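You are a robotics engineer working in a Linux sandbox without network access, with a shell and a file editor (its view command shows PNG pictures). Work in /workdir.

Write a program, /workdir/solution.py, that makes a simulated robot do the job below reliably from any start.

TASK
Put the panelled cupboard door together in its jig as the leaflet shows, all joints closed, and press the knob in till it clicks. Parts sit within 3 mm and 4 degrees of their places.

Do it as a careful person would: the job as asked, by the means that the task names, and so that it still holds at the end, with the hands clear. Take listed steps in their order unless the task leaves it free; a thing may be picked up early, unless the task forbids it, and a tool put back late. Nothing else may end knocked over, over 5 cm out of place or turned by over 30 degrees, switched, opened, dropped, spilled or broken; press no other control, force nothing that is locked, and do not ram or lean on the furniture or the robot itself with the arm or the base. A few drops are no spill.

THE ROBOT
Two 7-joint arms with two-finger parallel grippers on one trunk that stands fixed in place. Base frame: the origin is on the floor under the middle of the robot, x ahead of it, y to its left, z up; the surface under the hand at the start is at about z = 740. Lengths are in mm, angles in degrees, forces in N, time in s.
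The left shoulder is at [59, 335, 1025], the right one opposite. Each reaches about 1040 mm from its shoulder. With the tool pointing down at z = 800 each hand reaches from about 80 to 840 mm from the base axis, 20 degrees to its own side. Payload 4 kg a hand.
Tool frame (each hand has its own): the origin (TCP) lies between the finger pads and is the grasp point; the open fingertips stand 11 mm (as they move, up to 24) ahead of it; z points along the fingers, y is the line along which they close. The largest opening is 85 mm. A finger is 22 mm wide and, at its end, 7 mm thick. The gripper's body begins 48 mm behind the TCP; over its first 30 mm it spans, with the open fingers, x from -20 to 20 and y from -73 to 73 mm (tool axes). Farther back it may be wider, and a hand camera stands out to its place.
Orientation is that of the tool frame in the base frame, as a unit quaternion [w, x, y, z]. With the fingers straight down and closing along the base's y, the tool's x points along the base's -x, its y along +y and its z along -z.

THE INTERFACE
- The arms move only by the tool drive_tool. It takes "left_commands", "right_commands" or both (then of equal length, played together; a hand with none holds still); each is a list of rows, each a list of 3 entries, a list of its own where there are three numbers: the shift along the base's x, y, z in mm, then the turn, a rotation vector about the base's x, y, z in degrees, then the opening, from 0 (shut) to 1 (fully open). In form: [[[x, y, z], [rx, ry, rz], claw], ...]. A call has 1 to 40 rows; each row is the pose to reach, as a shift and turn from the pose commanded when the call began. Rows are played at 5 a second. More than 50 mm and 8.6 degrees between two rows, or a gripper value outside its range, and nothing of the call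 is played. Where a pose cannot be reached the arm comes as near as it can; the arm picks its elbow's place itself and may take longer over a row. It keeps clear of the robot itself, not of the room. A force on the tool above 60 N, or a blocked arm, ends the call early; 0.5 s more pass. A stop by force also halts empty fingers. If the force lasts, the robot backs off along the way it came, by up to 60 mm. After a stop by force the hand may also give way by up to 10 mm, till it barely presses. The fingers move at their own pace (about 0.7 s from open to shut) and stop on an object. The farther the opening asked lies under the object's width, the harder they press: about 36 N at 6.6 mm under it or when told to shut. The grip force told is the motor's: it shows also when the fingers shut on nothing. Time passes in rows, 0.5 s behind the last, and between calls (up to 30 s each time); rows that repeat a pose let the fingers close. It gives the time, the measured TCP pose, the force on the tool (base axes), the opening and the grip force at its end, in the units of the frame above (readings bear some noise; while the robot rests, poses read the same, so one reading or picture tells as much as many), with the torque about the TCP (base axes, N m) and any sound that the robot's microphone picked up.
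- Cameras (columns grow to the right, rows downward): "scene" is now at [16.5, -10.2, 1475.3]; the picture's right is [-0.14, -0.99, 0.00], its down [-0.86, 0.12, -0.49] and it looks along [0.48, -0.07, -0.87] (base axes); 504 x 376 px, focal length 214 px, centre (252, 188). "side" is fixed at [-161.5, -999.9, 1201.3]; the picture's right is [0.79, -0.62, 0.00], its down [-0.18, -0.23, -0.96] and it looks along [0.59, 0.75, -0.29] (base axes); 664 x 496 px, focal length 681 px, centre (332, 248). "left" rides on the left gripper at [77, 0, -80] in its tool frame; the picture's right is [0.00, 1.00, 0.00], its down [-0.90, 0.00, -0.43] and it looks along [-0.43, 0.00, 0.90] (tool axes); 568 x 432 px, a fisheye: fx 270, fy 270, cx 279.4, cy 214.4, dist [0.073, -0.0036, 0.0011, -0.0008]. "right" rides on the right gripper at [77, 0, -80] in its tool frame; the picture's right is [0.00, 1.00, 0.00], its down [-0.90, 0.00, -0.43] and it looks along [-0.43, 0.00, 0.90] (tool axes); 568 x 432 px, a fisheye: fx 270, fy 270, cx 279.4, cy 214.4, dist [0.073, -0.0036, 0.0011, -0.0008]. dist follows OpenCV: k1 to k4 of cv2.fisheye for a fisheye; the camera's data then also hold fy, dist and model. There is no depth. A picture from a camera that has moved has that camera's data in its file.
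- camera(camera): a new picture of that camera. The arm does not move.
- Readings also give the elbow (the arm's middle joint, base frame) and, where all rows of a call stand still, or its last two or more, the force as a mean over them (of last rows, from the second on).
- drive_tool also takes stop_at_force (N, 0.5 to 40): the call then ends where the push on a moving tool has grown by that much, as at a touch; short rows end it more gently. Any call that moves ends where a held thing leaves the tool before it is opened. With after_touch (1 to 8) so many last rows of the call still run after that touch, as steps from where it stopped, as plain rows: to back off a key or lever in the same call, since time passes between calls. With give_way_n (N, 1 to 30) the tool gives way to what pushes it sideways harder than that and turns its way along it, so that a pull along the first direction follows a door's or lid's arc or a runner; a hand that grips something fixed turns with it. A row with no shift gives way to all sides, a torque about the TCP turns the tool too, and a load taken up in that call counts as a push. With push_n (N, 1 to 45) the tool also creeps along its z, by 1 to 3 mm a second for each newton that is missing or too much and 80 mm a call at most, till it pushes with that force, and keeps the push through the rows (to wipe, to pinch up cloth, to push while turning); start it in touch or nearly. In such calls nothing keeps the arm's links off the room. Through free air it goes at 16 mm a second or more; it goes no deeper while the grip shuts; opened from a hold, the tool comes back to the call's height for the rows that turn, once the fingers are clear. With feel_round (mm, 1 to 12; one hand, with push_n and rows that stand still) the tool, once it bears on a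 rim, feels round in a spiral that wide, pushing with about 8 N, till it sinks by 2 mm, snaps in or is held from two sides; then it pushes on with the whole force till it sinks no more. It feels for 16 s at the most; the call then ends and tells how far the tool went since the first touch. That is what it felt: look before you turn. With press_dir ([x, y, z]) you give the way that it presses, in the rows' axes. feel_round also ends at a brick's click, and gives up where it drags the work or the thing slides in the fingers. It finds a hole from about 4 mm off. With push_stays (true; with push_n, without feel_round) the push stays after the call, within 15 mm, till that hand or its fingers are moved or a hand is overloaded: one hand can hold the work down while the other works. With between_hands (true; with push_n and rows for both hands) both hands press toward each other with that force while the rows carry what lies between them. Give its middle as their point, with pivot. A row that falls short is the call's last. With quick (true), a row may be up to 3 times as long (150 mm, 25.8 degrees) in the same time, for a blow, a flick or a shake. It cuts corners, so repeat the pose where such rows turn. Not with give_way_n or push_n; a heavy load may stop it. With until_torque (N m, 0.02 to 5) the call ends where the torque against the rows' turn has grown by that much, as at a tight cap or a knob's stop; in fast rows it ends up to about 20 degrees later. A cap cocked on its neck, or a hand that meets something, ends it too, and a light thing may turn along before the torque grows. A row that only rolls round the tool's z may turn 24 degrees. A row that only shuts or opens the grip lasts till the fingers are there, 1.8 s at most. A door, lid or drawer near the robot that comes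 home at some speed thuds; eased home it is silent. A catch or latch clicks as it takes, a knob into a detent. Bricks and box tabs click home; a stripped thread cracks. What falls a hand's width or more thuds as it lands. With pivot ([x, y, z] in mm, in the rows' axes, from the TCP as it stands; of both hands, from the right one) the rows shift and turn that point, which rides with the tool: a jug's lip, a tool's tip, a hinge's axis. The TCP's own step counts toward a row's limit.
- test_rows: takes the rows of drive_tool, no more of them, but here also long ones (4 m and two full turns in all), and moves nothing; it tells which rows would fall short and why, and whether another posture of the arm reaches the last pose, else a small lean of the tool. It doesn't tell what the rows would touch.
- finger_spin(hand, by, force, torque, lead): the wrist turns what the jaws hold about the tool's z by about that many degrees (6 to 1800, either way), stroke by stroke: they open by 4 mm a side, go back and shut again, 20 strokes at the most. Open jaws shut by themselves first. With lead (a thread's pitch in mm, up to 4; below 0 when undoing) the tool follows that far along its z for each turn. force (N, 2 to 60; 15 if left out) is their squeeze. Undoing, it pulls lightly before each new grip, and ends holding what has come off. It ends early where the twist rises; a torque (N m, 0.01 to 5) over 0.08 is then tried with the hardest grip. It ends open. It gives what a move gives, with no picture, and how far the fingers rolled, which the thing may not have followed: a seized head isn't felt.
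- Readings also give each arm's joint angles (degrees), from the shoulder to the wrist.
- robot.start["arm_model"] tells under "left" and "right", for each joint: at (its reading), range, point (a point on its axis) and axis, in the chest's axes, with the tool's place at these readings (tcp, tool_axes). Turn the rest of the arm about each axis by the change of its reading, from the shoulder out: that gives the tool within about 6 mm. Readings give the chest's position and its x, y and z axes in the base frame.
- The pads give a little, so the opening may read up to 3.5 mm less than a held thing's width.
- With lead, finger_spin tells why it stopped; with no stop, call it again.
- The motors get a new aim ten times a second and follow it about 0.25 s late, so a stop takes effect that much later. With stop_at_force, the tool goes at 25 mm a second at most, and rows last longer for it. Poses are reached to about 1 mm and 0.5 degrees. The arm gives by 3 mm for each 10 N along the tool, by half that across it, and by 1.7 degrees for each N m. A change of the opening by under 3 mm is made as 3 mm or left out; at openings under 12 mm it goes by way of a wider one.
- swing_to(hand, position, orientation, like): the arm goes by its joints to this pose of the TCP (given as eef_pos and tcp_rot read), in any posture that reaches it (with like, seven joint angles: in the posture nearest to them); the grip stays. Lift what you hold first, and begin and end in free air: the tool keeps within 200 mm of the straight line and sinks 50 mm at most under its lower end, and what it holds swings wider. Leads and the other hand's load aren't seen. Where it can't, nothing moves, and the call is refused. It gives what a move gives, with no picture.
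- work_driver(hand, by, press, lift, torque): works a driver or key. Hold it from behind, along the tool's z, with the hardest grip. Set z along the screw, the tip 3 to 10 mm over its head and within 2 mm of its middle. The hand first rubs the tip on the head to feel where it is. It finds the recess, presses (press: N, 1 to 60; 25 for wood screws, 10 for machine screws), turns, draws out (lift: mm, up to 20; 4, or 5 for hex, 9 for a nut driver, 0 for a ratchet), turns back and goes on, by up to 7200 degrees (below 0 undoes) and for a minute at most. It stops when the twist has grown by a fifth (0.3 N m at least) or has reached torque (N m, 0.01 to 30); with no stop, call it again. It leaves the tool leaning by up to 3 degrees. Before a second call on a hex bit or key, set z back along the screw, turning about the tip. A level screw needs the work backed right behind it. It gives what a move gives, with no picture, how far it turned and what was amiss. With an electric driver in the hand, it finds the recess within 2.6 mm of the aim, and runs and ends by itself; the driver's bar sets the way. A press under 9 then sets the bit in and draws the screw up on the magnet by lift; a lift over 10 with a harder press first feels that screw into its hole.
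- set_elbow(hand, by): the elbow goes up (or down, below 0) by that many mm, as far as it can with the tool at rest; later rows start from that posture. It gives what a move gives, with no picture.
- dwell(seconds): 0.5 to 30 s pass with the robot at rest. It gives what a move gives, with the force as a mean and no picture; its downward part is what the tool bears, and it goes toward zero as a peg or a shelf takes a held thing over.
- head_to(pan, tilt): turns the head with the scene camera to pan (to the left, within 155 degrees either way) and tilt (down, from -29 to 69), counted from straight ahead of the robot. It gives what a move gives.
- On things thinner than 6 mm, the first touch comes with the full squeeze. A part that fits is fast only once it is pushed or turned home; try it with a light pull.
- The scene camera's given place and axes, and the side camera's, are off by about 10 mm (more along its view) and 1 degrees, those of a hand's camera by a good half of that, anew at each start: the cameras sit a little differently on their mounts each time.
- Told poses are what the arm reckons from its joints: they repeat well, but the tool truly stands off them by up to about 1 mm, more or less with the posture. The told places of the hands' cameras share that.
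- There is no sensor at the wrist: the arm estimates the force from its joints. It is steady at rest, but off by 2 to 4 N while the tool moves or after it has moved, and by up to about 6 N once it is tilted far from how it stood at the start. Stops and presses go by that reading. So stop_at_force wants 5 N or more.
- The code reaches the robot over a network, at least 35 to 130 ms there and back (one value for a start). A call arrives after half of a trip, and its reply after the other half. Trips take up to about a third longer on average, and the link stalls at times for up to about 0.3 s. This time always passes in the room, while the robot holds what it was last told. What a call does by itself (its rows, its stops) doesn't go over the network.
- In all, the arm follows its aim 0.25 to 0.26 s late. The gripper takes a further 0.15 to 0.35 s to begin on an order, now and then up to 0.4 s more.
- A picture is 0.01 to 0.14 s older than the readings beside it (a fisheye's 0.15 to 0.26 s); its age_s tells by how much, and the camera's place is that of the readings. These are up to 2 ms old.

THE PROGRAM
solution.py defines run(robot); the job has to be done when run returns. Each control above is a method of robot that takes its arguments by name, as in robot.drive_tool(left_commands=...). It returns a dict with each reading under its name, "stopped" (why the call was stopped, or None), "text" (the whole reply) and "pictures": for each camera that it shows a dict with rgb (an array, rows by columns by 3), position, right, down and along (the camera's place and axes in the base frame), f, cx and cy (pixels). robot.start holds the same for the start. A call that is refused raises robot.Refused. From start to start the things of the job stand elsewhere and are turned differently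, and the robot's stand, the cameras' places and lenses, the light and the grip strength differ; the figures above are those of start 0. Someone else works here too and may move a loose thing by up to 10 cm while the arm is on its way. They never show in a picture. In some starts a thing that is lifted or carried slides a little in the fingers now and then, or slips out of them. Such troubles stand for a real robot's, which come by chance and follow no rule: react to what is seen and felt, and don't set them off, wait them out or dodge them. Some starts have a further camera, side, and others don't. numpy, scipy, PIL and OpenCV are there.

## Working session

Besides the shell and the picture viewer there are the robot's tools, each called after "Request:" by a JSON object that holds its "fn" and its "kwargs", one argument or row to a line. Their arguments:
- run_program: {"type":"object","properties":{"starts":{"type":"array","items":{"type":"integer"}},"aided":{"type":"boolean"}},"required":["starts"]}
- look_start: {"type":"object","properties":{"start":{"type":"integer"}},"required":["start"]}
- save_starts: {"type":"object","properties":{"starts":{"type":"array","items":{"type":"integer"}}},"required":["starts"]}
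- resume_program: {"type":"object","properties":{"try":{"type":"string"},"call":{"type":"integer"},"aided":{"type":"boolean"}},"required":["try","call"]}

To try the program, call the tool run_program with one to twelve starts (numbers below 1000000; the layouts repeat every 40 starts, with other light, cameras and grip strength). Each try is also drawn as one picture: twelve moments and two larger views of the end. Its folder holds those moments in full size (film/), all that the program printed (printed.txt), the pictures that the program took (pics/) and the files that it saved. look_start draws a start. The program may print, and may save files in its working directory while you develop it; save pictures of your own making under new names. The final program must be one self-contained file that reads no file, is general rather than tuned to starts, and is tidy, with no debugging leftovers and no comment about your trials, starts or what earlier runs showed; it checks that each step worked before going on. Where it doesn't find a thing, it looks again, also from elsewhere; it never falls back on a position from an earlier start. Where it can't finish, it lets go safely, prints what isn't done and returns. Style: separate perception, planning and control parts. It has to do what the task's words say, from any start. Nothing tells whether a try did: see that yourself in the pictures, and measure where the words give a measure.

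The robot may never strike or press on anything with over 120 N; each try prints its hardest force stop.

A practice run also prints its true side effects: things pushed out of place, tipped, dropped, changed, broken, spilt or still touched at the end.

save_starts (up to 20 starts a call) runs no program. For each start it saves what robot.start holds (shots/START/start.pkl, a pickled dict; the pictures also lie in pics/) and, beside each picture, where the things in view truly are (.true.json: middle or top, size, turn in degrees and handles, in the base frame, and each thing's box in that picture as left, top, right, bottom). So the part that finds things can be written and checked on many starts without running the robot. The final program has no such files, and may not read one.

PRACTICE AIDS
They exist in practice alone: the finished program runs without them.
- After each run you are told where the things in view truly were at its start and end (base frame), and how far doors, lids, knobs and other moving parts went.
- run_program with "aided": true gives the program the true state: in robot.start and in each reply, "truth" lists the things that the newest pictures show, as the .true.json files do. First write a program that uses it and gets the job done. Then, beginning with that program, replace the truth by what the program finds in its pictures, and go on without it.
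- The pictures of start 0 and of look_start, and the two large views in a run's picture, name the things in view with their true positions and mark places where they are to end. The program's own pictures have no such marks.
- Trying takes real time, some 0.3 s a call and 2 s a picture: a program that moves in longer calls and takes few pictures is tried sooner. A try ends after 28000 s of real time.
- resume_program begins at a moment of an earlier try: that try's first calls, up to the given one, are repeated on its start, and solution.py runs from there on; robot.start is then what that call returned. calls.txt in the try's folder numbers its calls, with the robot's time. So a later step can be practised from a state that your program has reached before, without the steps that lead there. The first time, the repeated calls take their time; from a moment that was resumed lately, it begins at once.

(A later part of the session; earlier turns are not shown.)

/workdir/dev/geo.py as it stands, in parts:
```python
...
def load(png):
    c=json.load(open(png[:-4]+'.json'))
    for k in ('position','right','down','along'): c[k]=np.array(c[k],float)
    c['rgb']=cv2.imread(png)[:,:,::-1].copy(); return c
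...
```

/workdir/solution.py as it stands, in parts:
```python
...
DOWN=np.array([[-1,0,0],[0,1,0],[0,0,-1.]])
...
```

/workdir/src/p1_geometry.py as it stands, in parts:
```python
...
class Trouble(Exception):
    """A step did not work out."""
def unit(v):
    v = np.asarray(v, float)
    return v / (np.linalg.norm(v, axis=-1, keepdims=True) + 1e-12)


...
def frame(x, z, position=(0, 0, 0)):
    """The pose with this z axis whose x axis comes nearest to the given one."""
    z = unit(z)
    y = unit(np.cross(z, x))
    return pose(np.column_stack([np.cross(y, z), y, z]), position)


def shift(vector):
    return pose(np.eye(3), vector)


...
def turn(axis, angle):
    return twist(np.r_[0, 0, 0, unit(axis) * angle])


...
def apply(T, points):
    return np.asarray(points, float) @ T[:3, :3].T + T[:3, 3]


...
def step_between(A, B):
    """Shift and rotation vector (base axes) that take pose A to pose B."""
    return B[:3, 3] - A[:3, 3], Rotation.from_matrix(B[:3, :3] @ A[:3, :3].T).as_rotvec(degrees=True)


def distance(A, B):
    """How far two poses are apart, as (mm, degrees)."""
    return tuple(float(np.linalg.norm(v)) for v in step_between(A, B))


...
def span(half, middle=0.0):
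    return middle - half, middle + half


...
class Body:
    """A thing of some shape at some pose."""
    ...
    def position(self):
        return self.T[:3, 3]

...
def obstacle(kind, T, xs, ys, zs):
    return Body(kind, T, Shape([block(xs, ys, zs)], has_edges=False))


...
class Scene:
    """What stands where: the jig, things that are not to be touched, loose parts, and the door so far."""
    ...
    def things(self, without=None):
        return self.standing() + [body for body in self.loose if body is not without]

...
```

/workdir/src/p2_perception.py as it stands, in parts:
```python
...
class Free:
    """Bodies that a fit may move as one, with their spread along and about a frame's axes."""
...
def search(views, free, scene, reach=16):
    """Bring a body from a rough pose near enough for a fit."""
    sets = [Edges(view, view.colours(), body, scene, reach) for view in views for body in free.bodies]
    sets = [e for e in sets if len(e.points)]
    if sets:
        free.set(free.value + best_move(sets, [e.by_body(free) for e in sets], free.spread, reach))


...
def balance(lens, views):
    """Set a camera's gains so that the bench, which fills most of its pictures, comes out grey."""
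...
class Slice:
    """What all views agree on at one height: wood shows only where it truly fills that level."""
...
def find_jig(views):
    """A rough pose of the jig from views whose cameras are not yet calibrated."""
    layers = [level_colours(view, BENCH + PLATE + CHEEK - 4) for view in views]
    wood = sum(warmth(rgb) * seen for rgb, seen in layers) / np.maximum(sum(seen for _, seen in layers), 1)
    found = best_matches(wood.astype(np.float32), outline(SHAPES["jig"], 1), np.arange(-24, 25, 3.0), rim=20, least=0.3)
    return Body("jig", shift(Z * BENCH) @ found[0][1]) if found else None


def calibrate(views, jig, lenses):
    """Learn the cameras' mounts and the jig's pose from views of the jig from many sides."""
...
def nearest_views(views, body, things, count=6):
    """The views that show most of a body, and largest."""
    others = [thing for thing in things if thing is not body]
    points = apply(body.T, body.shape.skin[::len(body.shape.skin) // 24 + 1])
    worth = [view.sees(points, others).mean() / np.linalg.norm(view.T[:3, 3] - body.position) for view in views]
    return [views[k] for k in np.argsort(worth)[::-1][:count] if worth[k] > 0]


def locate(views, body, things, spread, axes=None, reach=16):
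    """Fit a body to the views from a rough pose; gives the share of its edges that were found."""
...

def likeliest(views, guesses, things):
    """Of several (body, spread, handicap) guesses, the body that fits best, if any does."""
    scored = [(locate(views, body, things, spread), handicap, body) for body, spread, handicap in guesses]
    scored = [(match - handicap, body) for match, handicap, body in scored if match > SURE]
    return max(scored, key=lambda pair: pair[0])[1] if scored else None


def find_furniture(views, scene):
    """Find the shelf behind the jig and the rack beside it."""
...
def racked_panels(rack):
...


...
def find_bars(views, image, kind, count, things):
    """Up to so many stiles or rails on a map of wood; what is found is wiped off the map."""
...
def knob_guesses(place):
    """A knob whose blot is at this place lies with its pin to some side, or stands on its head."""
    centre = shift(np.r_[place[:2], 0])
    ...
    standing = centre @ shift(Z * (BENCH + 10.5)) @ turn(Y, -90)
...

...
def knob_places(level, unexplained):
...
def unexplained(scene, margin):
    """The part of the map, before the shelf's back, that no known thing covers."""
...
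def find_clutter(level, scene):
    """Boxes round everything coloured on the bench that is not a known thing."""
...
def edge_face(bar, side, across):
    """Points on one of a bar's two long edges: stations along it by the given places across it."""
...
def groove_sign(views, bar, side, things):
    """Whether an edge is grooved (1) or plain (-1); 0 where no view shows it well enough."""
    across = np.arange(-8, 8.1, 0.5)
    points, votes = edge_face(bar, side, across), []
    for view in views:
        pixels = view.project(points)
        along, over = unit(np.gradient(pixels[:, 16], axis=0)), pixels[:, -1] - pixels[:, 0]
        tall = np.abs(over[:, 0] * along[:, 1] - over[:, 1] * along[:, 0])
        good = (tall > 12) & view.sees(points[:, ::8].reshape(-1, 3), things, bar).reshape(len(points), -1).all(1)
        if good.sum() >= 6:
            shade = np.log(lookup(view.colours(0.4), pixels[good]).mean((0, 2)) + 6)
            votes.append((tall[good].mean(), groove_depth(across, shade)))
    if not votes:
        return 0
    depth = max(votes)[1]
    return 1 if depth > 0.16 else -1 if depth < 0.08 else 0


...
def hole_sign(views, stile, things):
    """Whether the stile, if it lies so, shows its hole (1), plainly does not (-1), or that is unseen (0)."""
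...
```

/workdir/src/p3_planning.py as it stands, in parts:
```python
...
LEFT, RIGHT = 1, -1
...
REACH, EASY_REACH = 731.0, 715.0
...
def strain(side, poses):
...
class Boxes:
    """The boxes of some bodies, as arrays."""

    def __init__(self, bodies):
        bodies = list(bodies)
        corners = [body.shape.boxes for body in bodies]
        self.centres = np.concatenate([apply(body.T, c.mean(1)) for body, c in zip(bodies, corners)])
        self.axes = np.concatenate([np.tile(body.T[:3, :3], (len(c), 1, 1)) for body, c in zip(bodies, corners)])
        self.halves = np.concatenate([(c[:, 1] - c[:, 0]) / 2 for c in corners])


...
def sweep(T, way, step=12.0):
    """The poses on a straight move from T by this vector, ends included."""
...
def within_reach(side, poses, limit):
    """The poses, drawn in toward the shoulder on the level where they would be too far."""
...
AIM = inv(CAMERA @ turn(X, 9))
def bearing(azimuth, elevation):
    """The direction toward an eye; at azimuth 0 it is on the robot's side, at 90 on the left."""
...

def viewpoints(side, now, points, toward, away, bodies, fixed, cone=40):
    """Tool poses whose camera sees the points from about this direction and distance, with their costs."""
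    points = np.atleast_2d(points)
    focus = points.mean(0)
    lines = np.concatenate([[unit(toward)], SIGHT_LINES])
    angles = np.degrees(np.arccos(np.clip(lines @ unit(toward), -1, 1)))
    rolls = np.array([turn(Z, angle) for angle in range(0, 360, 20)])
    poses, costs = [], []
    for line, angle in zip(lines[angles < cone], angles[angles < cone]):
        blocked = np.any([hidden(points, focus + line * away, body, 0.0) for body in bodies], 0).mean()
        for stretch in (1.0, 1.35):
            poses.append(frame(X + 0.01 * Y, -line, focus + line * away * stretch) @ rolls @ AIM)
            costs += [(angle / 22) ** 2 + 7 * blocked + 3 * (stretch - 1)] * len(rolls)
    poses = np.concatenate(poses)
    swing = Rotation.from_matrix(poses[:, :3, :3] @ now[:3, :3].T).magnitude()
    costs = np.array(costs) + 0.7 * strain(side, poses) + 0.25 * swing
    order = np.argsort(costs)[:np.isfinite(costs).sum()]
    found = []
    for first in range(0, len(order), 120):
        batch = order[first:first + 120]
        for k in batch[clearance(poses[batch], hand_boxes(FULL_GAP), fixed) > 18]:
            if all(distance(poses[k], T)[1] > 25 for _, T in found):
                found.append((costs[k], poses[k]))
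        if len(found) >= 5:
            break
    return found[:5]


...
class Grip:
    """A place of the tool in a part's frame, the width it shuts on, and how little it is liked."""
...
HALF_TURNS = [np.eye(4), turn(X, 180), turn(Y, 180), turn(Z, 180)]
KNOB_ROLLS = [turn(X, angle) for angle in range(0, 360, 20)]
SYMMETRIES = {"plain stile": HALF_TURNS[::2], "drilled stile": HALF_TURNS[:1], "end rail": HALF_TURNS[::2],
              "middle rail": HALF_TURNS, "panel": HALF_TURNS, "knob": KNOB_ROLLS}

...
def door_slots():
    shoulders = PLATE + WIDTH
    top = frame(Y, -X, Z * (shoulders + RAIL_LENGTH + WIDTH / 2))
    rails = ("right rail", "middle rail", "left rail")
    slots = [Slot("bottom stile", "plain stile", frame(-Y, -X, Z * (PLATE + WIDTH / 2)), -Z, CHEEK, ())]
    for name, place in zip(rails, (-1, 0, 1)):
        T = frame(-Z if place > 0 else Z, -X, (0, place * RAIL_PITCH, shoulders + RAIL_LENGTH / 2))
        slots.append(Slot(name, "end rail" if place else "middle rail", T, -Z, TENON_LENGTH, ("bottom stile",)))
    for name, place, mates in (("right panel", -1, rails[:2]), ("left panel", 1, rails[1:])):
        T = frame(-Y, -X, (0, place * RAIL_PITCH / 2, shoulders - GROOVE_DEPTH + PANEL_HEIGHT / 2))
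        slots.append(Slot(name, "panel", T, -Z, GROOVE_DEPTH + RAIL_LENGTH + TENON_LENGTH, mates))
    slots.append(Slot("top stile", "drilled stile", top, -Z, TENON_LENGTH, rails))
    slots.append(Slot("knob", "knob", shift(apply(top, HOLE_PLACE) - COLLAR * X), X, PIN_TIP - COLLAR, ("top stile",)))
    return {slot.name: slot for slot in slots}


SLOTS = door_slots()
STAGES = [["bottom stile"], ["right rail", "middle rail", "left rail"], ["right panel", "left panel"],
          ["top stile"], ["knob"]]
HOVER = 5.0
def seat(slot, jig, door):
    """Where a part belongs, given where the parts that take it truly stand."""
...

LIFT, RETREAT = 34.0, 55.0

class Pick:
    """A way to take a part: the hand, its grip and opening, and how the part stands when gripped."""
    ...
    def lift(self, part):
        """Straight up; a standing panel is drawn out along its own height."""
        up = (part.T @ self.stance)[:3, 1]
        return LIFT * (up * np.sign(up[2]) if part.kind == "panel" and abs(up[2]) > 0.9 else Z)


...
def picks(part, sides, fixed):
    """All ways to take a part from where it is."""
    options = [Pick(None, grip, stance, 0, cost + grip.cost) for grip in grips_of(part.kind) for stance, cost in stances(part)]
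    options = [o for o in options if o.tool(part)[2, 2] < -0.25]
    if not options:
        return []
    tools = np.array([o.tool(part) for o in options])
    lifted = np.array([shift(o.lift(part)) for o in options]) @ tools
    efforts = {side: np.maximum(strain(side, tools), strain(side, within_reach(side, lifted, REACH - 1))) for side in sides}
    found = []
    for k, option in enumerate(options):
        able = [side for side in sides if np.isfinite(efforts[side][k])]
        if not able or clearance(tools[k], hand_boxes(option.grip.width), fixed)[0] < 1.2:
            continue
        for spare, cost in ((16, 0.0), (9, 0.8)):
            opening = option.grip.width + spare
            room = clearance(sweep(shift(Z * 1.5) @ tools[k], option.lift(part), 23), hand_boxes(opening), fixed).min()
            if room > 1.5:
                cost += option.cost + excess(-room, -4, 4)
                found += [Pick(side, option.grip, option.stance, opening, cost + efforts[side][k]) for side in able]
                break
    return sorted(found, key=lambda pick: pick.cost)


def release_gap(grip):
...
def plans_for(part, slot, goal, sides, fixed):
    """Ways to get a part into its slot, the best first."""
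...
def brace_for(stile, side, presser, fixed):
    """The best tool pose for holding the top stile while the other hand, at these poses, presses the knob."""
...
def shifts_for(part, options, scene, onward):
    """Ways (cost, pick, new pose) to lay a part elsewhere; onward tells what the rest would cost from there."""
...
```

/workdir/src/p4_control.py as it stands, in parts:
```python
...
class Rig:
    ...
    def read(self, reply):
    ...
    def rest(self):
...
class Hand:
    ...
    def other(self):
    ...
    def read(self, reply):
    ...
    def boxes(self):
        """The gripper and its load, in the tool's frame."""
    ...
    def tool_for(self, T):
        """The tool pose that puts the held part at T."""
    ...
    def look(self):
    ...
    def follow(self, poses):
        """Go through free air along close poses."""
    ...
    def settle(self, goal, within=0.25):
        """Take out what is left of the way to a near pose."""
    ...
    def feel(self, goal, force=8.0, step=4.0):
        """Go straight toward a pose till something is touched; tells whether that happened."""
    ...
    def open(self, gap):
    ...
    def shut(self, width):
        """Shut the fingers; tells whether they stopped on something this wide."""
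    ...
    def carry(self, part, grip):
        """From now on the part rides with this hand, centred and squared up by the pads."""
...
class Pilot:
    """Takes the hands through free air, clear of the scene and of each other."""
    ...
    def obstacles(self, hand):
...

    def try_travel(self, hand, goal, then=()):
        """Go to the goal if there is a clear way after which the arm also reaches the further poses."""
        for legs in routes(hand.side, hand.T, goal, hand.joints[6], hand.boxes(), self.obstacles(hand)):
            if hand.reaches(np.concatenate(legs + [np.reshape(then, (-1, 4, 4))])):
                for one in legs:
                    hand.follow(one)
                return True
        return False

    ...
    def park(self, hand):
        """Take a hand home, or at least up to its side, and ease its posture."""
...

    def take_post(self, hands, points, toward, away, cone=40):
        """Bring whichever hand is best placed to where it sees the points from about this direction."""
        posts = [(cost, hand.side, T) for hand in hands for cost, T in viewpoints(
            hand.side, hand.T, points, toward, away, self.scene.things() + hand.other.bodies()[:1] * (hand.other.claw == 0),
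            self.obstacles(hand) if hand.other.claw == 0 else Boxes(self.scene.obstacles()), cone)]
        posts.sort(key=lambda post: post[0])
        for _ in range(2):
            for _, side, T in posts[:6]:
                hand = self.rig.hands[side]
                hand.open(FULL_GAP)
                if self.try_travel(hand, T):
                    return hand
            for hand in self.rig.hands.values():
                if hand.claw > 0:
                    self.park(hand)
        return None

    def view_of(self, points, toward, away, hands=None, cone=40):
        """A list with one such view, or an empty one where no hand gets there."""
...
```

```bash
cd /workdir; python - <<'EOF'
s=open('src/p3_planning.py').read()
s=s.replace('''        return LIFT * (up * np.sign(up[2]) if part.kind == "panel" and abs(up[2]) > 0.9 else Z)''','''        return PANEL_LIFT * up * np.sign(up[2]) if part.kind == "panel" and abs(up[2]) > 0.9 else LIFT * Z''')
s=s.replace("LIFT, RETREAT = 34.0, 55.0","LIFT, PANEL_LIFT, RETREAT = 34.0, 50.0, 55.0")
s=s.replace("np.maximum(strain(side, tools), strain(side, within_reach(side, lifted, REACH - 1))) for side in sides}","np.maximum(strain(side, tools), strain(side, lifted)) for side in sides}")
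s=s.replace('''def viewpoints(''','''def survey_poses(side):
    """Tool poses from which a hand's camera looks down on its half of the bench."""
    stations = (((380, 370, 1110), 0), ((620, 330, 1080), -5), ((600, 60, 1075), -12), ((370, 90, 1110), 0))
    return [shift(np.multiply(eye, (1, side, 1))) @ turn(Y, tilt) @ turn(Z, 25 * side) @ DOWN @ shift(-CAMERA[:3, 3])
            for eye, tilt in stations]


def calibration_poses(side, jig):
    """Tool poses that show the jig from several sides, with the camera rolled differently in each."""
    poses = []
    for azimuth, elevation, yaw in ((0, 58, 25), (55, 48, 65), (25, 38, 95), (5, 58, 125), (0, 82, 175)):
        line = bearing(azimuth * side, elevation)
        poses.append(frame(turn(Z, yaw * side)[:3, 1], -line, jig.position + 30 * Z + 250 * line) @ AIM)
    return poses


def viewpoints(''')
open('src/p3_planning.py','w').write(s)
EOF
cat > src/p5_job.py <<'EOF'


# =============================================================================
# The job
# =============================================================================

class Scout:
    """Looks round with the hand cameras and keeps the scene true to the bench."""

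    def __init__(self, rig, scene, pilot):
        self.rig, self.scene, self.pilot = rig, scene, pilot

    def tour(self, poses_of):
        views = []
        for hand in self.rig.hands.values():
            self.pilot.park(hand.other)
            hand.open(FULL_GAP)
            views += [hand.look() for T in poses_of(hand.side) if self.pilot.try_travel(hand, T)]
        return views

    def get_bearings(self):
        """Find the jig, calibrate the cameras on it, then find all the rest."""
        scene, lenses = self.scene, [hand.lens for hand in self.rig.hands.values()]
        scene.clutter = [obstacle("unseen", shift(Z * BENCH), (200, 1200), span(900), (0, 150))]
        views = []
        for move in (0 * X, 70 * X, -70 * X):
            views += self.tour(lambda side: [shift(move) @ T for T in survey_poses(side)])
            for lens in lenses:
                balance(lens, [view for view in views if view.lens is lens])
            jig = find_jig(views)
            if jig:
                scene.clutter = [obstacle("unseen", jig.T, (-400, 400), span(900), (0, 50)),
                                 obstacle("unseen", jig.T, (-60, 400), (-400, -180), (0, 135))]
                close = self.tour(lambda side: calibration_poses(side, jig))
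                if calibrate(close + nearest_views(views, jig, [], 4), jig, lenses) > 0.7:
                    scene.jig = jig
                    find_furniture(views + close, scene)
                    return self.take_stock(views + close)
        raise Trouble("the jig was not found")

    def lacking(self, family):
        """How many parts of a family are neither in the door nor known on the bench."""
        known = self.scene.loose + list(self.scene.door.values())
        return sum(slot.kind.endswith(family) for slot in SLOTS.values()) - sum(b.kind.endswith(family) for b in known)

    def take_stock(self, views=None):
        """Find every loose part, with more and more views while any is lacking."""
        scene = self.scene
        views = views or self.tour(survey_poses)
        scene.loose = [part for part in scene.loose if self.still_there(views, part)]
        corners = [(130, -290, -50), (120, 0, 0), (60, 330, 30), (-170, -300, -30), (-150, 0, 0), (-150, 380, 30)]
        for x, y, azimuth in corners + [(None, None, None)]:
            level = self.find_parts(views)
            scene.clutter = find_clutter(level, scene)
            if x is None or not any(self.lacking(family) for family in ("stile", "rail", "panel", "knob")):
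                break
            for turned_by in (-45, 45):
                views += self.pilot.view_of(apply(scene.jig.T, (x, y, 10)), bearing(azimuth + turned_by, 62), 270)
        self.identify(views)

    def still_there(self, views, part):
        before = part.T
        return locate(views, part, self.scene.things(), (1, 1, 1, 1, 1, 1)) > SURE and distance(before, part.T)[0] < 4

    def find_parts(self, views):
        scene = self.scene
        for panel in racked_panels(scene.rack) if scene.rack else []:
            taken = any(np.linalg.norm(body.position - panel.position) < 30 for body in scene.loose)
            if self.lacking("panel") and not taken and locate(views, panel, scene.things(), (0.7, 4, 0.3, 0.3, 1.5, 0.5)) > 0.5:
                scene.loose.append(panel)
        tall = [body for body in scene.things() if body.kind == "panel" or body in scene.door.values()]
        level = Slice(views, BENCH + 16, tall)
        wood = level.oak * unexplained(scene, 3)
        for family in ("stile", "rail"):
            if self.lacking(family):
                scene.loose += find_bars(views, wood, family, self.lacking(family), scene.things())
        scene.clutter = find_clutter(level, scene)
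        for place in knob_places(level, unexplained(scene, 3))[:3]:
            if self.lacking("knob"):
                close = [view for azimuth in (-50, 50) for view in self.pilot.view_of(place, bearing(azimuth, 58), 165)]
                knob = likeliest(close or views, knob_guesses(place), scene.things())
                scene.loose += [knob] if knob else []
        return level

    def identify(self, views):
        """Look at the edges of unknown stiles and rails till their grooves tell what they are."""
        scene = self.scene
        bars = [body for body in scene.loose if body.kind in ("stile", "rail")]
        signs = {bar: {side: groove_sign(views, bar, side, scene.things()) for side in (1, -1)} for bar in bars}
        edges = sorted(itertools.product(bars, (1, -1)), key=lambda edge: self.awkwardness(*edge))
        for bar, side in edges + edges:
            self.name_bars(views, signs)
            normal = side * bar.T[:3, 1]
            if bar.kind in ("stile", "rail") and not signs[bar][side] and normal[2] > -0.5:
                points = edge_face(bar, side, (-5, 0, 5))[::3].reshape(-1, 3) + 0.5 * normal
                near = self.pilot.view_of(points, normal + 0.7 * Z, 185, cone=48)
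                if near:
                    locate(near + views, bar, scene.things(), (1, 1, 0.3, 0.3, 0.3, 0.7), reach=0)
                    views = near + views
                    signs[bar][side] = groove_sign(views, bar, side, scene.things())
        self.name_bars(views, signs)

    @staticmethod
    def awkwardness(bar, side):
        normal = side * bar.T[:3, 1]
        return np.linalg.norm((bar.position + 200 * normal - (350, 0, 0))[:2]) - 400 * normal[2]

    def name_bars(self, views, signs):
        """Give each bar whose edges are known well enough its kind, with its y toward its groove."""
        scene = self.scene
        for bar, sign in list(signs.items()) * 2:
            if bar.kind == "rail" and (sum(sign.values()) == 2 or not self.lacking("end rail")):
                kind = "middle rail"
            elif bar.kind == "rail" and sign[1] != sign[-1] and (-1 in sign.values() or not self.lacking("middle rail")):
                kind = "end rail"
            elif bar.kind == "stile" and sign[1] != sign[-1]:
                kind = "plain stile"
            else:
                continue
            T = bar.T @ turn(Z, 180 * (sign[1] < sign[-1]))
            if bar.kind == "stile":
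                ways = [(hole_sign(views, bar.at(T @ way), scene.things(bar)), T @ way) for way in HALF_TURNS[::2]]
                seen, drilled = max(ways, key=lambda way: way[0])
                if self.lacking("drilled stile") and (seen > 0 or not self.lacking("plain stile")):
                    kind, T = "drilled stile", drilled
                elif not self.lacking("plain stile"):
                    continue
            bar.kind, bar.shape, bar.T = kind, SHAPES[kind], T


class Joiner:
    """Puts the door together, stage by stage."""

    ATTEMPTS = 6

    def __init__(self, robot):
        self.rig, self.scene = Rig(robot), Scene()
        self.pilot = Pilot(self.rig, self.scene)
        self.scout = Scout(self.rig, self.scene, self.pilot)

    def work(self):
        self.scout.get_bearings()
        for stage in STAGES:
            failures = 0
            while self.open_slots(stage):
                try:
                    self.advance(stage)
                except Trouble as trouble:
                    failures += 1
                    if failures >= self.ATTEMPTS:
                        raise
                    print(f"Looking again, since {trouble}.")
                    self.free_hands()
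                    self.scout.take_stock()

    def open_slots(self, names=tuple(SLOTS)):
        return [SLOTS[name] for name in names if name not in self.scene.door]

    # ---- Deciding ----

    def plans(self, part, slot, more=()):
        """Plans for a part and a slot, with these further bodies in the way."""
        fixed = Boxes([body for body in self.scene.obstacles(part) if body not in (part, self.moving)] + list(more))
        goal = self.scene.jig.T @ slot.T
        plans = plans_for(part, slot, goal, (LEFT, RIGHT), fixed)
        if slot.kind == "knob":
            plans = [plan for plan in plans if plan.grip.T[0, 2] > 0.6]
        return plans

    moving = None

    def cost(self, part, slots, more=()):
        return min([plan.cost for slot in slots for plan in self.plans(part, slot, more)[:1]], default=np.inf)

    def built_before(self, slot):
        """The parts, not yet there, that will stand in the jig when this slot's turn comes."""
        earlier = itertools.takewhile(lambda stage: slot.name not in stage, STAGES)
        return [Body(s.kind, self.scene.jig.T @ s.T) for stage in earlier for s in self.open_slots(stage)]

    def advance(self, stage):
        """Do the next thing that this stage needs: seat a part, or first lay one somewhere handier."""
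        scene, slots = self.scene, self.open_slots(stage)
        if stage is STAGES[1] and len(slots) == len(stage) and self.fetch_from_behind():
            return
        pairs = {(part, slot): self.plans(part, slot) for slot in slots for part in scene.loose if part.kind == slot.kind}
        costs = {pair: min(plans[0].cost, 9) if plans else 9 for pair, plans in pairs.items()}

        def in_all(pair):
            part, slot = pair
            return costs[pair] + sum(cost for (p, s), cost in costs.items() if s.kind == slot.kind and p is not part and s is not slot)

        chosen = [pair for pair in pairs if in_all(pair) <= min(in_all(p) for p in pairs if p[1].kind == pair[1].kind)]
        ready = [pair for pair in chosen if costs[pair] < 5]
        if ready:
            return self.install(pairs[min(ready, key=costs.get)])
        unknown = [(part, None) for part in scene.loose if part.kind in ("stile", "rail") and slots[0].kind.endswith(part.kind)]
        for part, slot in chosen + unknown:
            if self.lay_elsewhere(part, [slot] if slot else []):
                return
        for pair in chosen:
            if pairs[pair]:
                return self.install(pairs[pair])
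        raise Trouble(f"no {slots[0].kind} can be {'taken' if chosen else 'found'}")

    def fetch_from_behind(self):
        """Move a part that the growing door would shut in; tells whether one was moved."""
        for part in self.scene.loose:
            slots = [slot for slot in self.open_slots() if slot.kind.endswith(part.kind)]
            if part.kind != "panel" and part not in self.fetched:
                door = self.built_before(SLOTS["right panel"] if part.kind.endswith("rail") else slots[0])
                options = picks(part, (LEFT, RIGHT), Boxes(self.scene.obstacles(part) + door))
                if not options or options[0].cost > 3:
                    self.fetched.append(part)
                    if self.lay_elsewhere(part, slots):
                        return True
        return False

    fetched = []

    # ---- Taking and laying down ----

    def take(self, part, options):
        """Grip a part by the first of these picks that the arm gets to, lift it, and give that pick."""
        scene = self.scene
        for pick in options:
            hand, tool = self.rig.hands[pick.side], pick.tool(part)
            above = shift(pick.lift(part)) @ tool
            hand.open(pick.opening)
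            try:
                self.pilot.travel(hand, within_reach(hand.side, (shift(30 * Z) @ above)[None], REACH - 2)[0], [above, tool])
                break
            except Trouble:
                if pick is options[-1]:
                    raise
        before = part.T
        spread = {"knob": (2, 2, 0.5, 2, 2, 5), "panel": (1, 3, 0.3, 0.3, 1, 0.7)}.get(part.kind, (3, 3, 0.3, 0.3, 0.3, 2))
        if locate([hand.look()], part, scene.things(), spread) < 0.5 or distance(before, part.T)[0] > 8:
            raise Trouble(f"the {part.kind} is not where it was")
        tool, lift = pick.tool(part), pick.lift(part)
        hand.follow([shift(lift) @ tool])
        hand.settle(shift(lift) @ tool, 0.6)
        if hand.feel(tool, 10) and distance(hand.T, tool)[0] > 3:
            hand.follow([shift(lift) @ tool])
            raise Trouble(f"the fingers met something at the {part.kind}")
        if not hand.shut(pick.grip.width):
            hand.open(pick.opening)
            hand.follow([shift(lift) @ tool])
            raise Trouble(f"the fingers did not shut on the {part.kind}")
        part.T = part.T @ pick.stance
        hand.carry(part, pick.grip)
        hand.follow(sweep(hand.T, lift))
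        return pick

    def let_go(self, hand):
        hand.open(release_gap(hand.grip))
        hand.follow(sweep(hand.T, -hand.T[:3, 2] * RETREAT))

    def lay_down(self, hand, goal):
        part = hand.load
        self.pilot.travel(hand, hand.tool_for(shift(30 * Z) @ goal), [hand.tool_for(goal)])
        self.measure_load(hand, [hand.look()])
        hand.follow([hand.tool_for(shift(15 * Z) @ goal)])
        hand.feel(hand.tool_for(goal), 6)
        self.let_go(hand)
        part.T = goal
        if locate([hand.look()], part, self.scene.things(), (3, 3, 0.3, 1, 1, 8 if part.kind == "knob" else 2)) < 0.5:
            raise Trouble(f"the {part.kind} does not lie where it was put")

    def lay_elsewhere(self, part, slots):
        """Lay a part where it can be taken for one of the slots; tells whether a way was found."""
        options = picks(part, (LEFT, RIGHT), Boxes(self.scene.obstacles(part)))
        if not options or part.kind == "panel":
            return False
        self.moving = part
        known = [slot for slot in slots if slot.kind == part.kind]
        ways = shifts_for(part, options, self.scene,
                          lambda moved: self.cost(moved, known, self.built_before(known[0])) if known else 0.0)[:4]
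        self.moving = None
        if not ways:
            return False
        pick = self.take(part, [pick for _, pick, _ in ways])
        self.lay_down(self.rig.hands[pick.side], next(goal for _, p, goal in ways if p is pick))
        self.scout.identify([])
        return True

    def free_hands(self):
        """Lay down whatever the hands hold, and open them."""
        for hand in self.rig.hands.values():
            if hand.load:
                holding = [Pick(hand.side, Grip(inv(hand.held), hand.grip.width, 0), np.eye(4), 0, 0)]
                ways = shifts_for(hand.load, holding, self.scene, lambda moved: 0.0)
                if ways:
                    self.lay_down(hand, ways[0][2])
            if not hand.load:
                hand.open(max(hand.gap + 10, 30) if hand.claw == 0 else hand.gap)

    # ---- Passing and seating ----

    def measure_load(self, hand, views, roughly=True):
        """Fit the held part, and the door with it, to the views; the part may have slid between the pads."""
        scene, part = self.scene, hand.load
        spread = (4, 0.5, 4, 0.4, 3, 0.4) if roughly else (0.7, 0.4, 0.7, 0.3, 0.5, 0.3)
        if part.kind == "knob":
            spread = np.add(spread, (0, 0, 0, 2, 5 if roughly else 2, 2))
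        free = Free(part, spread, hand.T)
        if roughly:
            search(views, free, scene.things(), 24)
        others = [Free(scene.jig.at(scene.jig.T), (0.2, 0.2, 0.1, 0.02, 0.02, 0.05))]
        others += [Free(body, (0.4, 0.4, 0.3, 0.2, 0.2, 0.2)) for body in scene.door.values()]
        fit(views, [free] + others, others[0].bodies + [body for body in scene.things() if body is not scene.jig])
        if free.match < 0.45:
            part.T = hand.T @ hand.held
            raise Trouble(f"the {part.kind} cannot be made out in the hand")
        hand.held = inv(hand.T) @ part.T

    def hand_over(self, giver, plan):
        taker, part = giver.other, plan.part
        self.pilot.travel(giver, giver.tool_for(plan.meeting))
        self.measure_load(giver, [giver.look()])
        taker.open(plan.grip.width + 22)
        tool = part.T @ plan.grip.T
        self.pilot.travel(taker, tool @ shift(-Z * RETREAT), [tool])
        self.measure_load(giver, [giver.look(), taker.look()])
        tool = part.T @ plan.grip.T
        taker.settle(tool @ shift(-Z * 40), 0.6)
        touched = taker.feel(tool, 10)
        if not touched:
            taker.settle(tool)
        if touched or not taker.shut(plan.grip.width):
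            taker.open(plan.grip.width + 22)
            taker.follow([tool @ shift(-Z * RETREAT)])
            raise Trouble(f"the {part.kind} could not be passed over")
        taker.carry(part, plan.grip)
        giver.open(giver.grip.width + 22)
        giver.follow(sweep(giver.T, -giver.T[:3, 2] * RETREAT))
        return taker

    def install(self, plans):
        plans = plans[:4]
        pick = self.take(plans[0].part, [plan.pick for plan in plans])
        plan = next(plan for plan in plans if plan.pick is pick)
        hand = self.rig.hands[pick.side]
        if plan.meeting is not None:
            hand = self.hand_over(hand, plan)
        self.bring(hand, plan)
        if plan.slot.kind == "knob":
            self.press_knob(hand, plan)
        else:
            self.slide_in(hand, plan)
        self.let_go(hand)
        self.confirm(hand, plan)

    def aim(self, hand, plan, short):
        """The tool pose that holds the part so far short of its seat."""
        goal = seat(plan.slot, self.scene.jig, self.scene.door) @ plan.symmetry
        if plan.slot.kind == "knob":
            goal = frame(X, X) if False else goal
        return hand.tool_for(shift(-plan.slot.way * short) @ goal)

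    def joint(self, slot, lead):
        """Points about the joint that a part is to enter, at the place where it enters."""
        T = shift(-slot.way * slot.travel) @ self.scene.jig.T @ slot.T
        points = apply(T, SHAPES[slot.kind].skin)
        front = points[points @ slot.way > (points @ slot.way).max() - 1]
        return front[::len(front) // 12 + 1] - slot.way * lead - 11 * X * (slot.kind != "knob")

    def watch(self, hand, plan, azimuth, elevation):
        away = 230 if plan.slot.kind.endswith("stile") else 165
        return self.pilot.view_of(self.joint(plan.slot, 2), bearing(azimuth * hand.other.side, elevation), away, [hand.other], 35)

    def bring(self, hand, plan):
        """Hold the part just before its joint, lined up by what both cameras show."""
        travel = plan.slot.travel
        self.pilot.park(hand.other)
        self.pilot.travel(hand, self.aim(hand, plan, travel + 24), [self.aim(hand, plan, travel), self.aim(hand, plan, 0)])
        side_view = (75, 12) if plan.slot.kind == "knob" else (55, 22)
        self.measure_load(hand, [hand.look()] + self.watch(hand, plan, *side_view))
        for _ in range(3):
            hand.settle(self.aim(hand, plan, travel + HOVER))
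            self.measure_load(hand, [hand.look(), hand.other.look()], roughly=False)
            length, angle = distance(hand.T, self.aim(hand, plan, travel + HOVER))
            if length < 0.8 and angle < 0.4:
                break
        hand.settle(self.aim(hand, plan, travel + HOVER), 0.15)

    def short_of_seat(self, hand, plan):
        return (self.aim(hand, plan, 0)[:3, 3] - hand.T[:3, 3]) @ plan.slot.way

    def slide_in(self, hand, plan):
        """Lower the part by feel; where it lands on a rim, lift it and try a little to the side."""
        travel = plan.slot.travel
        for nudge in ((0, 0), (0.9, 0), (-0.9, 0), (0, 0.9), (0, -0.9), (1.8, 0), (-1.8, 0), (0, 1.8), (0, -1.8)):
            aside = shift((*nudge, 0))
            hand.settle(aside @ self.aim(hand, plan, travel + 3))
            hand.feel(aside @ self.aim(hand, plan, -2), 8, 2.5)
            if self.short_of_seat(hand, plan) < 1.2:
                return
        raise Trouble(f"the {plan.slot.name} does not go in")

    def press_knob(self, hand, plan):
        helper, stile = hand.other, self.scene.door["top stile"]
        presser = [self.aim(hand, plan, short) for short in (0, 20)]
        _, tool = brace_for(stile, helper.side, presser, Boxes(self.scene.obstacles(stile)))
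        if tool is None:
            raise Trouble("the door cannot be held")
        helper.open(THICKNESS + 14)
        self.pilot.travel(helper, tool @ shift(-Z * RETREAT), [tool])
        helper.settle(tool @ shift(-Z * 35), 0.5)
        helper.feel(tool, 8)
        helper.settle(tool)
        helper.shut(THICKNESS)
        for force in (8, 20, 35):
            hand.feel(self.aim(hand, plan, -12), force, 2.0)
        hand.settle(hand.T)
        hand.open(release_gap(hand.grip))
        helper.open(THICKNESS + 14)
        helper.follow(sweep(helper.T, -helper.T[:3, 2] * RETREAT))

    def confirm(self, hand, plan):
        """See that the part sits in its place, and count it to the door."""
        scene, part = self.scene, plan.part
        goal = seat(plan.slot, scene.jig, scene.door)
        part.T = goal
        match = locate([hand.look(), hand.other.look()], part, scene.things(), (0.7, 0.7, 1.5, 0.4, 0.4, 0.4))
        length, angle = distance(part.T, goal)
        if match < 0.4 or length > 2.5 or angle > 2.5:
            raise Trouble(f"the {plan.slot.name} does not sit in its place")
        scene.loose.remove(part)
        scene.door[plan.slot.name] = part

    def leave(self):
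        try:
            self.free_hands()
        finally:
            for hand in self.rig.hands.values():
                self.pilot.park(hand)


def run(robot):
    joiner = Joiner(robot)
    try:
        joiner.work()
    except Trouble as trouble:
        print(f"Giving up, since {trouble}.")
    try:
        joiner.leave()
    except Trouble as trouble:
        print(f"The hands could not be cleared, since {trouble}.")
    undone = [slot.name for slot in joiner.open_slots()]
    print("Not done: " + ", ".join(undone) + "." if undone else "The door is together and its knob is in.")
EOF
cat > dev/tail.py <<'EOF'


# ---------------- dev only ----------------
import pickle as _pk, time as _time, traceback as _tb, os as _os, functools as _ft
np.set_printoptions(precision=2, suppress=True, linewidth=200)
_LOG = []
_N = [0]
def dlog(*a):
    _LOG.append('[%3d] ' % _N[0] + ' '.join(str(x) for x in a))
    if _os.environ.get('ECHO'): print(_LOG[-1])
class _Rec:
    def __init__(s, robot):
        s._r = robot; s.start = robot.start; s.Refused = robot.Refused; s.tape = []
    def __getattr__(s, name):
        def f(**kw):
            _N[0] += 1
            try: rep = getattr(s._r, name)(**kw)
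            except s.Refused as e:
                s.tape.append((name, kw, ('refused', str(e)))); dlog('REFUSED', name, e); raise
            s.tape.append((name, kw, rep))
            if rep.get('stopped'): dlog('  stopped:', rep['stopped'][:150])
            if name == 'test_rows' and 'short' in rep['text']: dlog('  oracle:', rep['text'][:170])
            snd = [l for l in rep.get('text', '').split('\n') if 'sound' in l or 'hear' in l]
            if snd: dlog('  SOUND', snd)
            return rep
        return f
def _rv(T): return Rotation.from_matrix(T[:3, :3]).as_rotvec(degrees=True)
def _wrap(owner, name, after=None, before=None):
    g = owner if isinstance(owner, dict) else None
    old = g[name] if g is not None else getattr(owner, name)
    @_ft.wraps(old)
    def new(*a, **k):
        st = before(*a, **k) if before else None
        r = old(*a, **k)
        if after: after(r, st, *a, **k)
        return r
    if g is not None: g[name] = new
    else: setattr(owner, name, new)
_G = globals()
exec(_HOOKS)
_run = run
def run(robot):
    rec = _Rec(robot); t0 = _time.process_time()
    try: _run(rec)
    except BaseException as e:
        if not isinstance(e, StopIteration): print(_tb.format_exc()[-1200:])
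        dlog(_tb.format_exc())
        if _os.environ.get('ECHO'): raise
    finally:
        if not _os.environ.get('REPLAY'):
            dlog('cpu', round(_time.process_time() - t0), 'pics', sum(t[0] == 'camera' for t in rec.tape))
            open('log.txt', 'w').write('\n'.join(_LOG) + '\n')
            _pk.dump((rec.start, rec.tape), open('tape.pkl', 'wb'))
EOF
cat > dev/hooks.py <<'EOF'
_wrap(_G,'calibrate',lambda r,s,v,j,l: dlog('calibrate %.2f'%r,len(v),j.position,_rv(j.T),[x.mount for x in l]))
_wrap(Scout,'take_stock',lambda r,s,me,*a: [dlog('  stock',b.kind,b.position,b.T[:3,0],b.T[:3,1]) for b in me.scene.loose]+[dlog('  clutter',[(b.position[:2].round(),b.shape.boxes[0,1].round()) for b in me.scene.clutter])])
_wrap(_G,'groove_depth',lambda r,s,*a: dlog('  groove %.2f'%r))
_wrap(_G,'likeliest',lambda r,s,v,g,t: dlog('  likeliest',g[0][0].kind,r.position if r else None))
_wrap(Joiner,'take',before=lambda me,p,o: dlog('TAKE',p.kind,p.position,o[0].side,'cost %.1f'%o[0].cost,'toolz',o[0].tool(p)[:3,2]),after=lambda r,s,me,p,o: dlog('  taken option',o.index(r),'gap',me.rig.hands[r.side].gap,me.rig.hands[r.side].joints.round()))
_wrap(Joiner,'install',before=lambda me,pl: dlog('INSTALL',pl[0].slot.name,'%.1f'%pl[0].cost))
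_wrap(Joiner,'lay_down',before=lambda me,h,g: dlog('LAY',h.load.kind,g[:3,3],g[:3,0]))
_wrap(Joiner,'hand_over',before=lambda me,h,p: dlog('HANDOVER',p.meeting[:3,3],p.meeting[:3,0],p.pick.grip.T[:3,3],p.grip.T[:3,3]))
_wrap(Joiner,'measure_load',before=lambda me,h,*a,**k: h.held.copy(),after=lambda r,s,me,h,v,**k: dlog('  load',len(v),'moved(tool)',(h.held@inv(s))[:3,3],_rv(h.held@inv(s)),'match %.2f'%_FR[0][0].match,_FR[0][0].count,'err',_FR[0][0].error))
_FR=[None]
_wrap(_G,'fit',before=lambda v,f,*a,**k: _FR.__setitem__(0,f))
_wrap(Hand,'feel',before=lambda h,*a: h.T.copy(),after=lambda r,s,h,g,*a: dlog('  feel',h.name,r,'went',h.T[:3,3]-s[:3,3],'left',g[:3,3]-h.T[:3,3],'F',h.force))
_wrap(Joiner,'confirm',after=lambda r,s,me,h,p: dlog('CONFIRMED',p.slot.name,step_between(me.scene.jig.T@p.slot.T,p.part.T),'%.2f'%_FR[0][0].match))
_wrap(Joiner,'short_of_seat',after=lambda r,*a: dlog('  short %.2f'%r))
_wrap(Trouble,'__init__',before=lambda me,*a: dlog('TROUBLE',*a))
_wrap(Pilot,'try_travel',after=lambda r,s,me,h,g,*a: r or dlog('  no way',h.name,h.T[:3,3].round(),g[:3,3].round(),g[:3,2]))
_wrap(Pilot,'take_post',after=lambda r,s,me,hs,p,t,*a: dlog('  post',r and (r.name,unit((r.T@CAMERA)[:3,3]-np.atleast_2d(p).mean(0)),unit(t),r.joints.round())))
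EOF
cat > dev/build.py <<'EOF'
import glob,sys
src=''.join(open(f).read() for f in sorted(glob.glob('/workdir/src/p[1-5]*.py')))
if 'final' not in sys.argv:
    extra=''.join(open(a).read() for a in sys.argv[1:])
    src+='\n_HOOKS = %r\n'%(open('/workdir/dev/hooks.py').read()+extra)+open('/workdir/dev/tail.py').read()
open('/workdir/solution.py','w').write(src)
compile(src,'solution.py','exec'); print(len(src.split('\n')),'lines')
EOF
python dev/build.py
```

```text
2197 lines
```

Request:
{"fn": "run_program", "kwargs": {
  "starts": [0]
}}

```text
start 0: the program ran to its end; ended at 102 s after 81 calls; force stops 0; side effects: none; picture: runs/009_start0/film.png
truly, at the start (base frame, mm): plain oak stile middle [618.0, 327.0, 750.0], turned -4.0 degrees; drilled oak stile middle [503.0, 204.0, 750.0], turned -16.0 degrees; oak end rail middle [449.0, -24.0, 750.0], turned -102.0 degrees; oak end rail middle [471.0, -351.0, 750.0], turned 112.0 degrees; oak double grooved rail middle [466.0, -152.0, 750.0], turned -149.0 degrees; raised ash panel middle [613.0, -315.0, 808.0], turned -90.0 degrees; raised ash panel middle [683.0, -315.0, 808.0], turned -90.0 degrees; turned walnut knob middle [373.0, -135.0, 751.0], turned -102.0 degrees; yellow duster middle [573.0, -497.0, 765.0], its own corners [[450.0, -554.0, 761.0], [402.0, -488.0, 761.0], [698.0, -437.0, 774.0], [745.0, -509.0, 761.0]], 37% lying open; polished walnut board middle [573.0, -497.0, 750.0], turned -90.0 degrees
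truly, at the end (base frame, mm): plain oak stile middle [618.0, 327.0, 750.0], turned -4.0 degrees; drilled oak stile middle [503.0, 204.0, 750.0], turned -16.0 degrees; oak end rail middle [449.0, -24.0, 750.0], turned -102.0 degrees; oak end rail middle [471.0, -351.0, 750.0], turned 112.0 degrees; oak double grooved rail middle [466.0, -152.0, 750.0], turned -149.0 degrees; raised ash panel middle [613.0, -315.0, 808.0], turned -90.0 degrees; raised ash panel middle [683.0, -315.0, 808.0], turned -90.0 degrees; turned walnut knob middle [373.0, -135.0, 751.0], turned -102.0 degrees; yellow duster middle [573.0, -497.0, 765.0], its own corners [[450.0, -554.0, 761.0], [402.0, -488.0, 761.0], [698.0, -437.0, 774.0], [745.0, -509.0, 761.0]], 37% lying open; polished walnut board middle [573.0, -497.0, 750.0], turned -90.0 degrees
Giving up, since the right hand did not get through: it fell short.
The hands could not be cleared, since swing_to was refused: it found no way there; nothing moved.
Not done: bottom stile, right rail, middle rail, left rail, right panel, left panel, top stile, knob.
```

```bash
cd /workdir; wc -l src/*; cat runs/009_start0/log.txt | cut -c1-260; python - <<'EOF'
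import pickle,numpy as np
st,tape=pickle.load(open('runs/009_start0/tape.pkl','rb'))
for i,(n,kw,r) in enumerate(tape):
    if i>68:
        print(i+1,n,[(k,len(v),v[-1]) if 'comm' in k else (k,v) for k,v in kw.items()])
        if isinstance(r,dict) and 'right_eef_pos' in r: print('    ',r['right_eef_pos'],r['right_joint angles'],r['text'][:150].split('\n')[0])
EOF
```

```text
  341 src/p1_geometry.py
  537 src/p2_perception.py
  581 src/p3_planning.py
  232 src/p4_control.py
  450 src/p5_job.py
 2141 total
[ 47]   no way left [577.  86. 862.] [504.  55. 836.] [ 0.71 -0.56 -0.44]
[ 48]   oracle: left hand would fall short: row 19 (row 19: joint 5, 7 at its end (1 is at the shoulder); short by 4.0 mm and 12.0 degrees; another posture of the arm reaches the last po
[ 49]   oracle: left hand would fall short: row 19 (row 19: joint 5, 7 at its end (1 is at the shoulder); short by 4.0 mm and 12.0 degrees; another posture of the arm reaches the last po
[ 50]   oracle: left hand would fall short: row 20 (row 20: joint 5, 7 at its end (1 is at the shoulder); short by 7.0 mm and 2.0 degrees; another posture of the arm reaches the last pos
[ 69]   no way right [ 578. -162.  861.] [ 504. -131.  836.] [ 0.71  0.56 -0.44]
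[ 76] TROUBLE the right hand did not get through: it fell short
[ 77]   oracle: right hand would fall short: row 1, 2 (row 1: joint 6, 7 at its end (1 is at the shoulder); short by 100.0 mm and 9.0 degrees; another posture of the arm reaches the last
[ 81] REFUSED swing_to it found no way there; nothing moved
[ 81] TROUBLE swing_to was refused: it found no way there; nothing moved
[ 81] cpu 2 pics 14
70 test_rows [('right_commands', 20, [[-68.688, 78.608, 18.463], [9.814, -60.2457, 297.334], 1.0])]
71 drive_tool [('right_commands', 2, [[0.0, 0.0, 63.463], [0.0, 0.0, 0.0], 1.0])]
     [577.1, -162.2, 925.1] [-49.6, 67.3, -77.7, 104.4, 30.0, 27.6, 91.2] clock: 84.7
72 drive_tool [('right_commands', 11, [[-13.216, 15.498, -0.737], [20.7169, 56.2859, -53.9949], 1.0])]
     [564.1, -146.2, 923.9] [-43.4, 50.2, -62.6, 113.2, -7.2, 11.8, 38.0] clock: 87.5
73 drive_tool [('right_commands', 11, [[-13.959, 15.225, 0.463], [28.1486, 49.2662, -57.2751], 1.0])]
     [549.5, -131.7, 924.7] [-38.0, 42.4, -59.7, 120.7, -48.9, -0.7, -7.9] clock: 90.3
74 drive_tool [('right_commands', 11, [[-13.102, 16.453, -0.337], [35.2652, 41.961, -59.8351], 1.0])]
     [536.5, -115.2, 924.0] [-38.1, 55.3, -81.3, 125.6, -67.6, -34.0, -71.4] clock: 93.1
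75 drive_tool [('right_commands', 11, [[-13.845, 15.681, 0.363], [40.7718, 33.0654, -61.3314], 1.0])]
     [522.6, -99.1, 924.6] [-28.5, 64.3, -92.7, 128.8, -66.1, -63.0, -157.5] clock: 95.8
76 drive_tool [('right_commands', 11, [[-13.688, 15.308, -0.237], [46.4775, 23.6586, -61.8643], 1.0])]
     [518.8, -93.1, 924.5] [-8.3, 99.2, -127.5, 129.3, -56.4, -117.6, -175.5] clock: 98.1
77 test_rows [('right_commands', 4, [[-188.8, -376.9, 155.5], [-20.6113, 39.2271, 0.0971], 1.0])]
78 test_rows [('right_commands', 5, [[-188.8, -376.9, 155.5], [-20.6113, 39.2271, 0.0971], 1.0])]
79 drive_tool [('right_commands', 4, [[0.0, 0.0, 155.5], [0.0, 0.0, 0.0], 1.0])]
     [518.6, -93.2, 1079.9] [-11.7, 75.3, -133.5, 113.6, -76.6, -111.7, -175.3] clock: 99.6
80 drive_tool [('right_commands', 10, [[-188.6, -376.8, 0.1], [-20.4715, 39.4288, 0.1727], 1.0])]
     [330.1, -470.1, 1079.7] [-85.6, 46.6, -117.1, 99.5, -139.0, -102.0, -110.4] clock: 102.3
81 swing_to [('hand', 'right'), ('position', [330.1, -470.1, 1079.7]), ('orientation', [np.float64(-0.0029992832569421526), np.float64(0.641846616985621), np.float64(0.7668167526915439), np.float64(0.003999044342589538)]), ('like', [-113.02299880294092, 12.896033812488708, -101.25462208741033, 101.20160061947591, 12.209135326460522, 81.63358548281082, 109.80272974978945])]
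```

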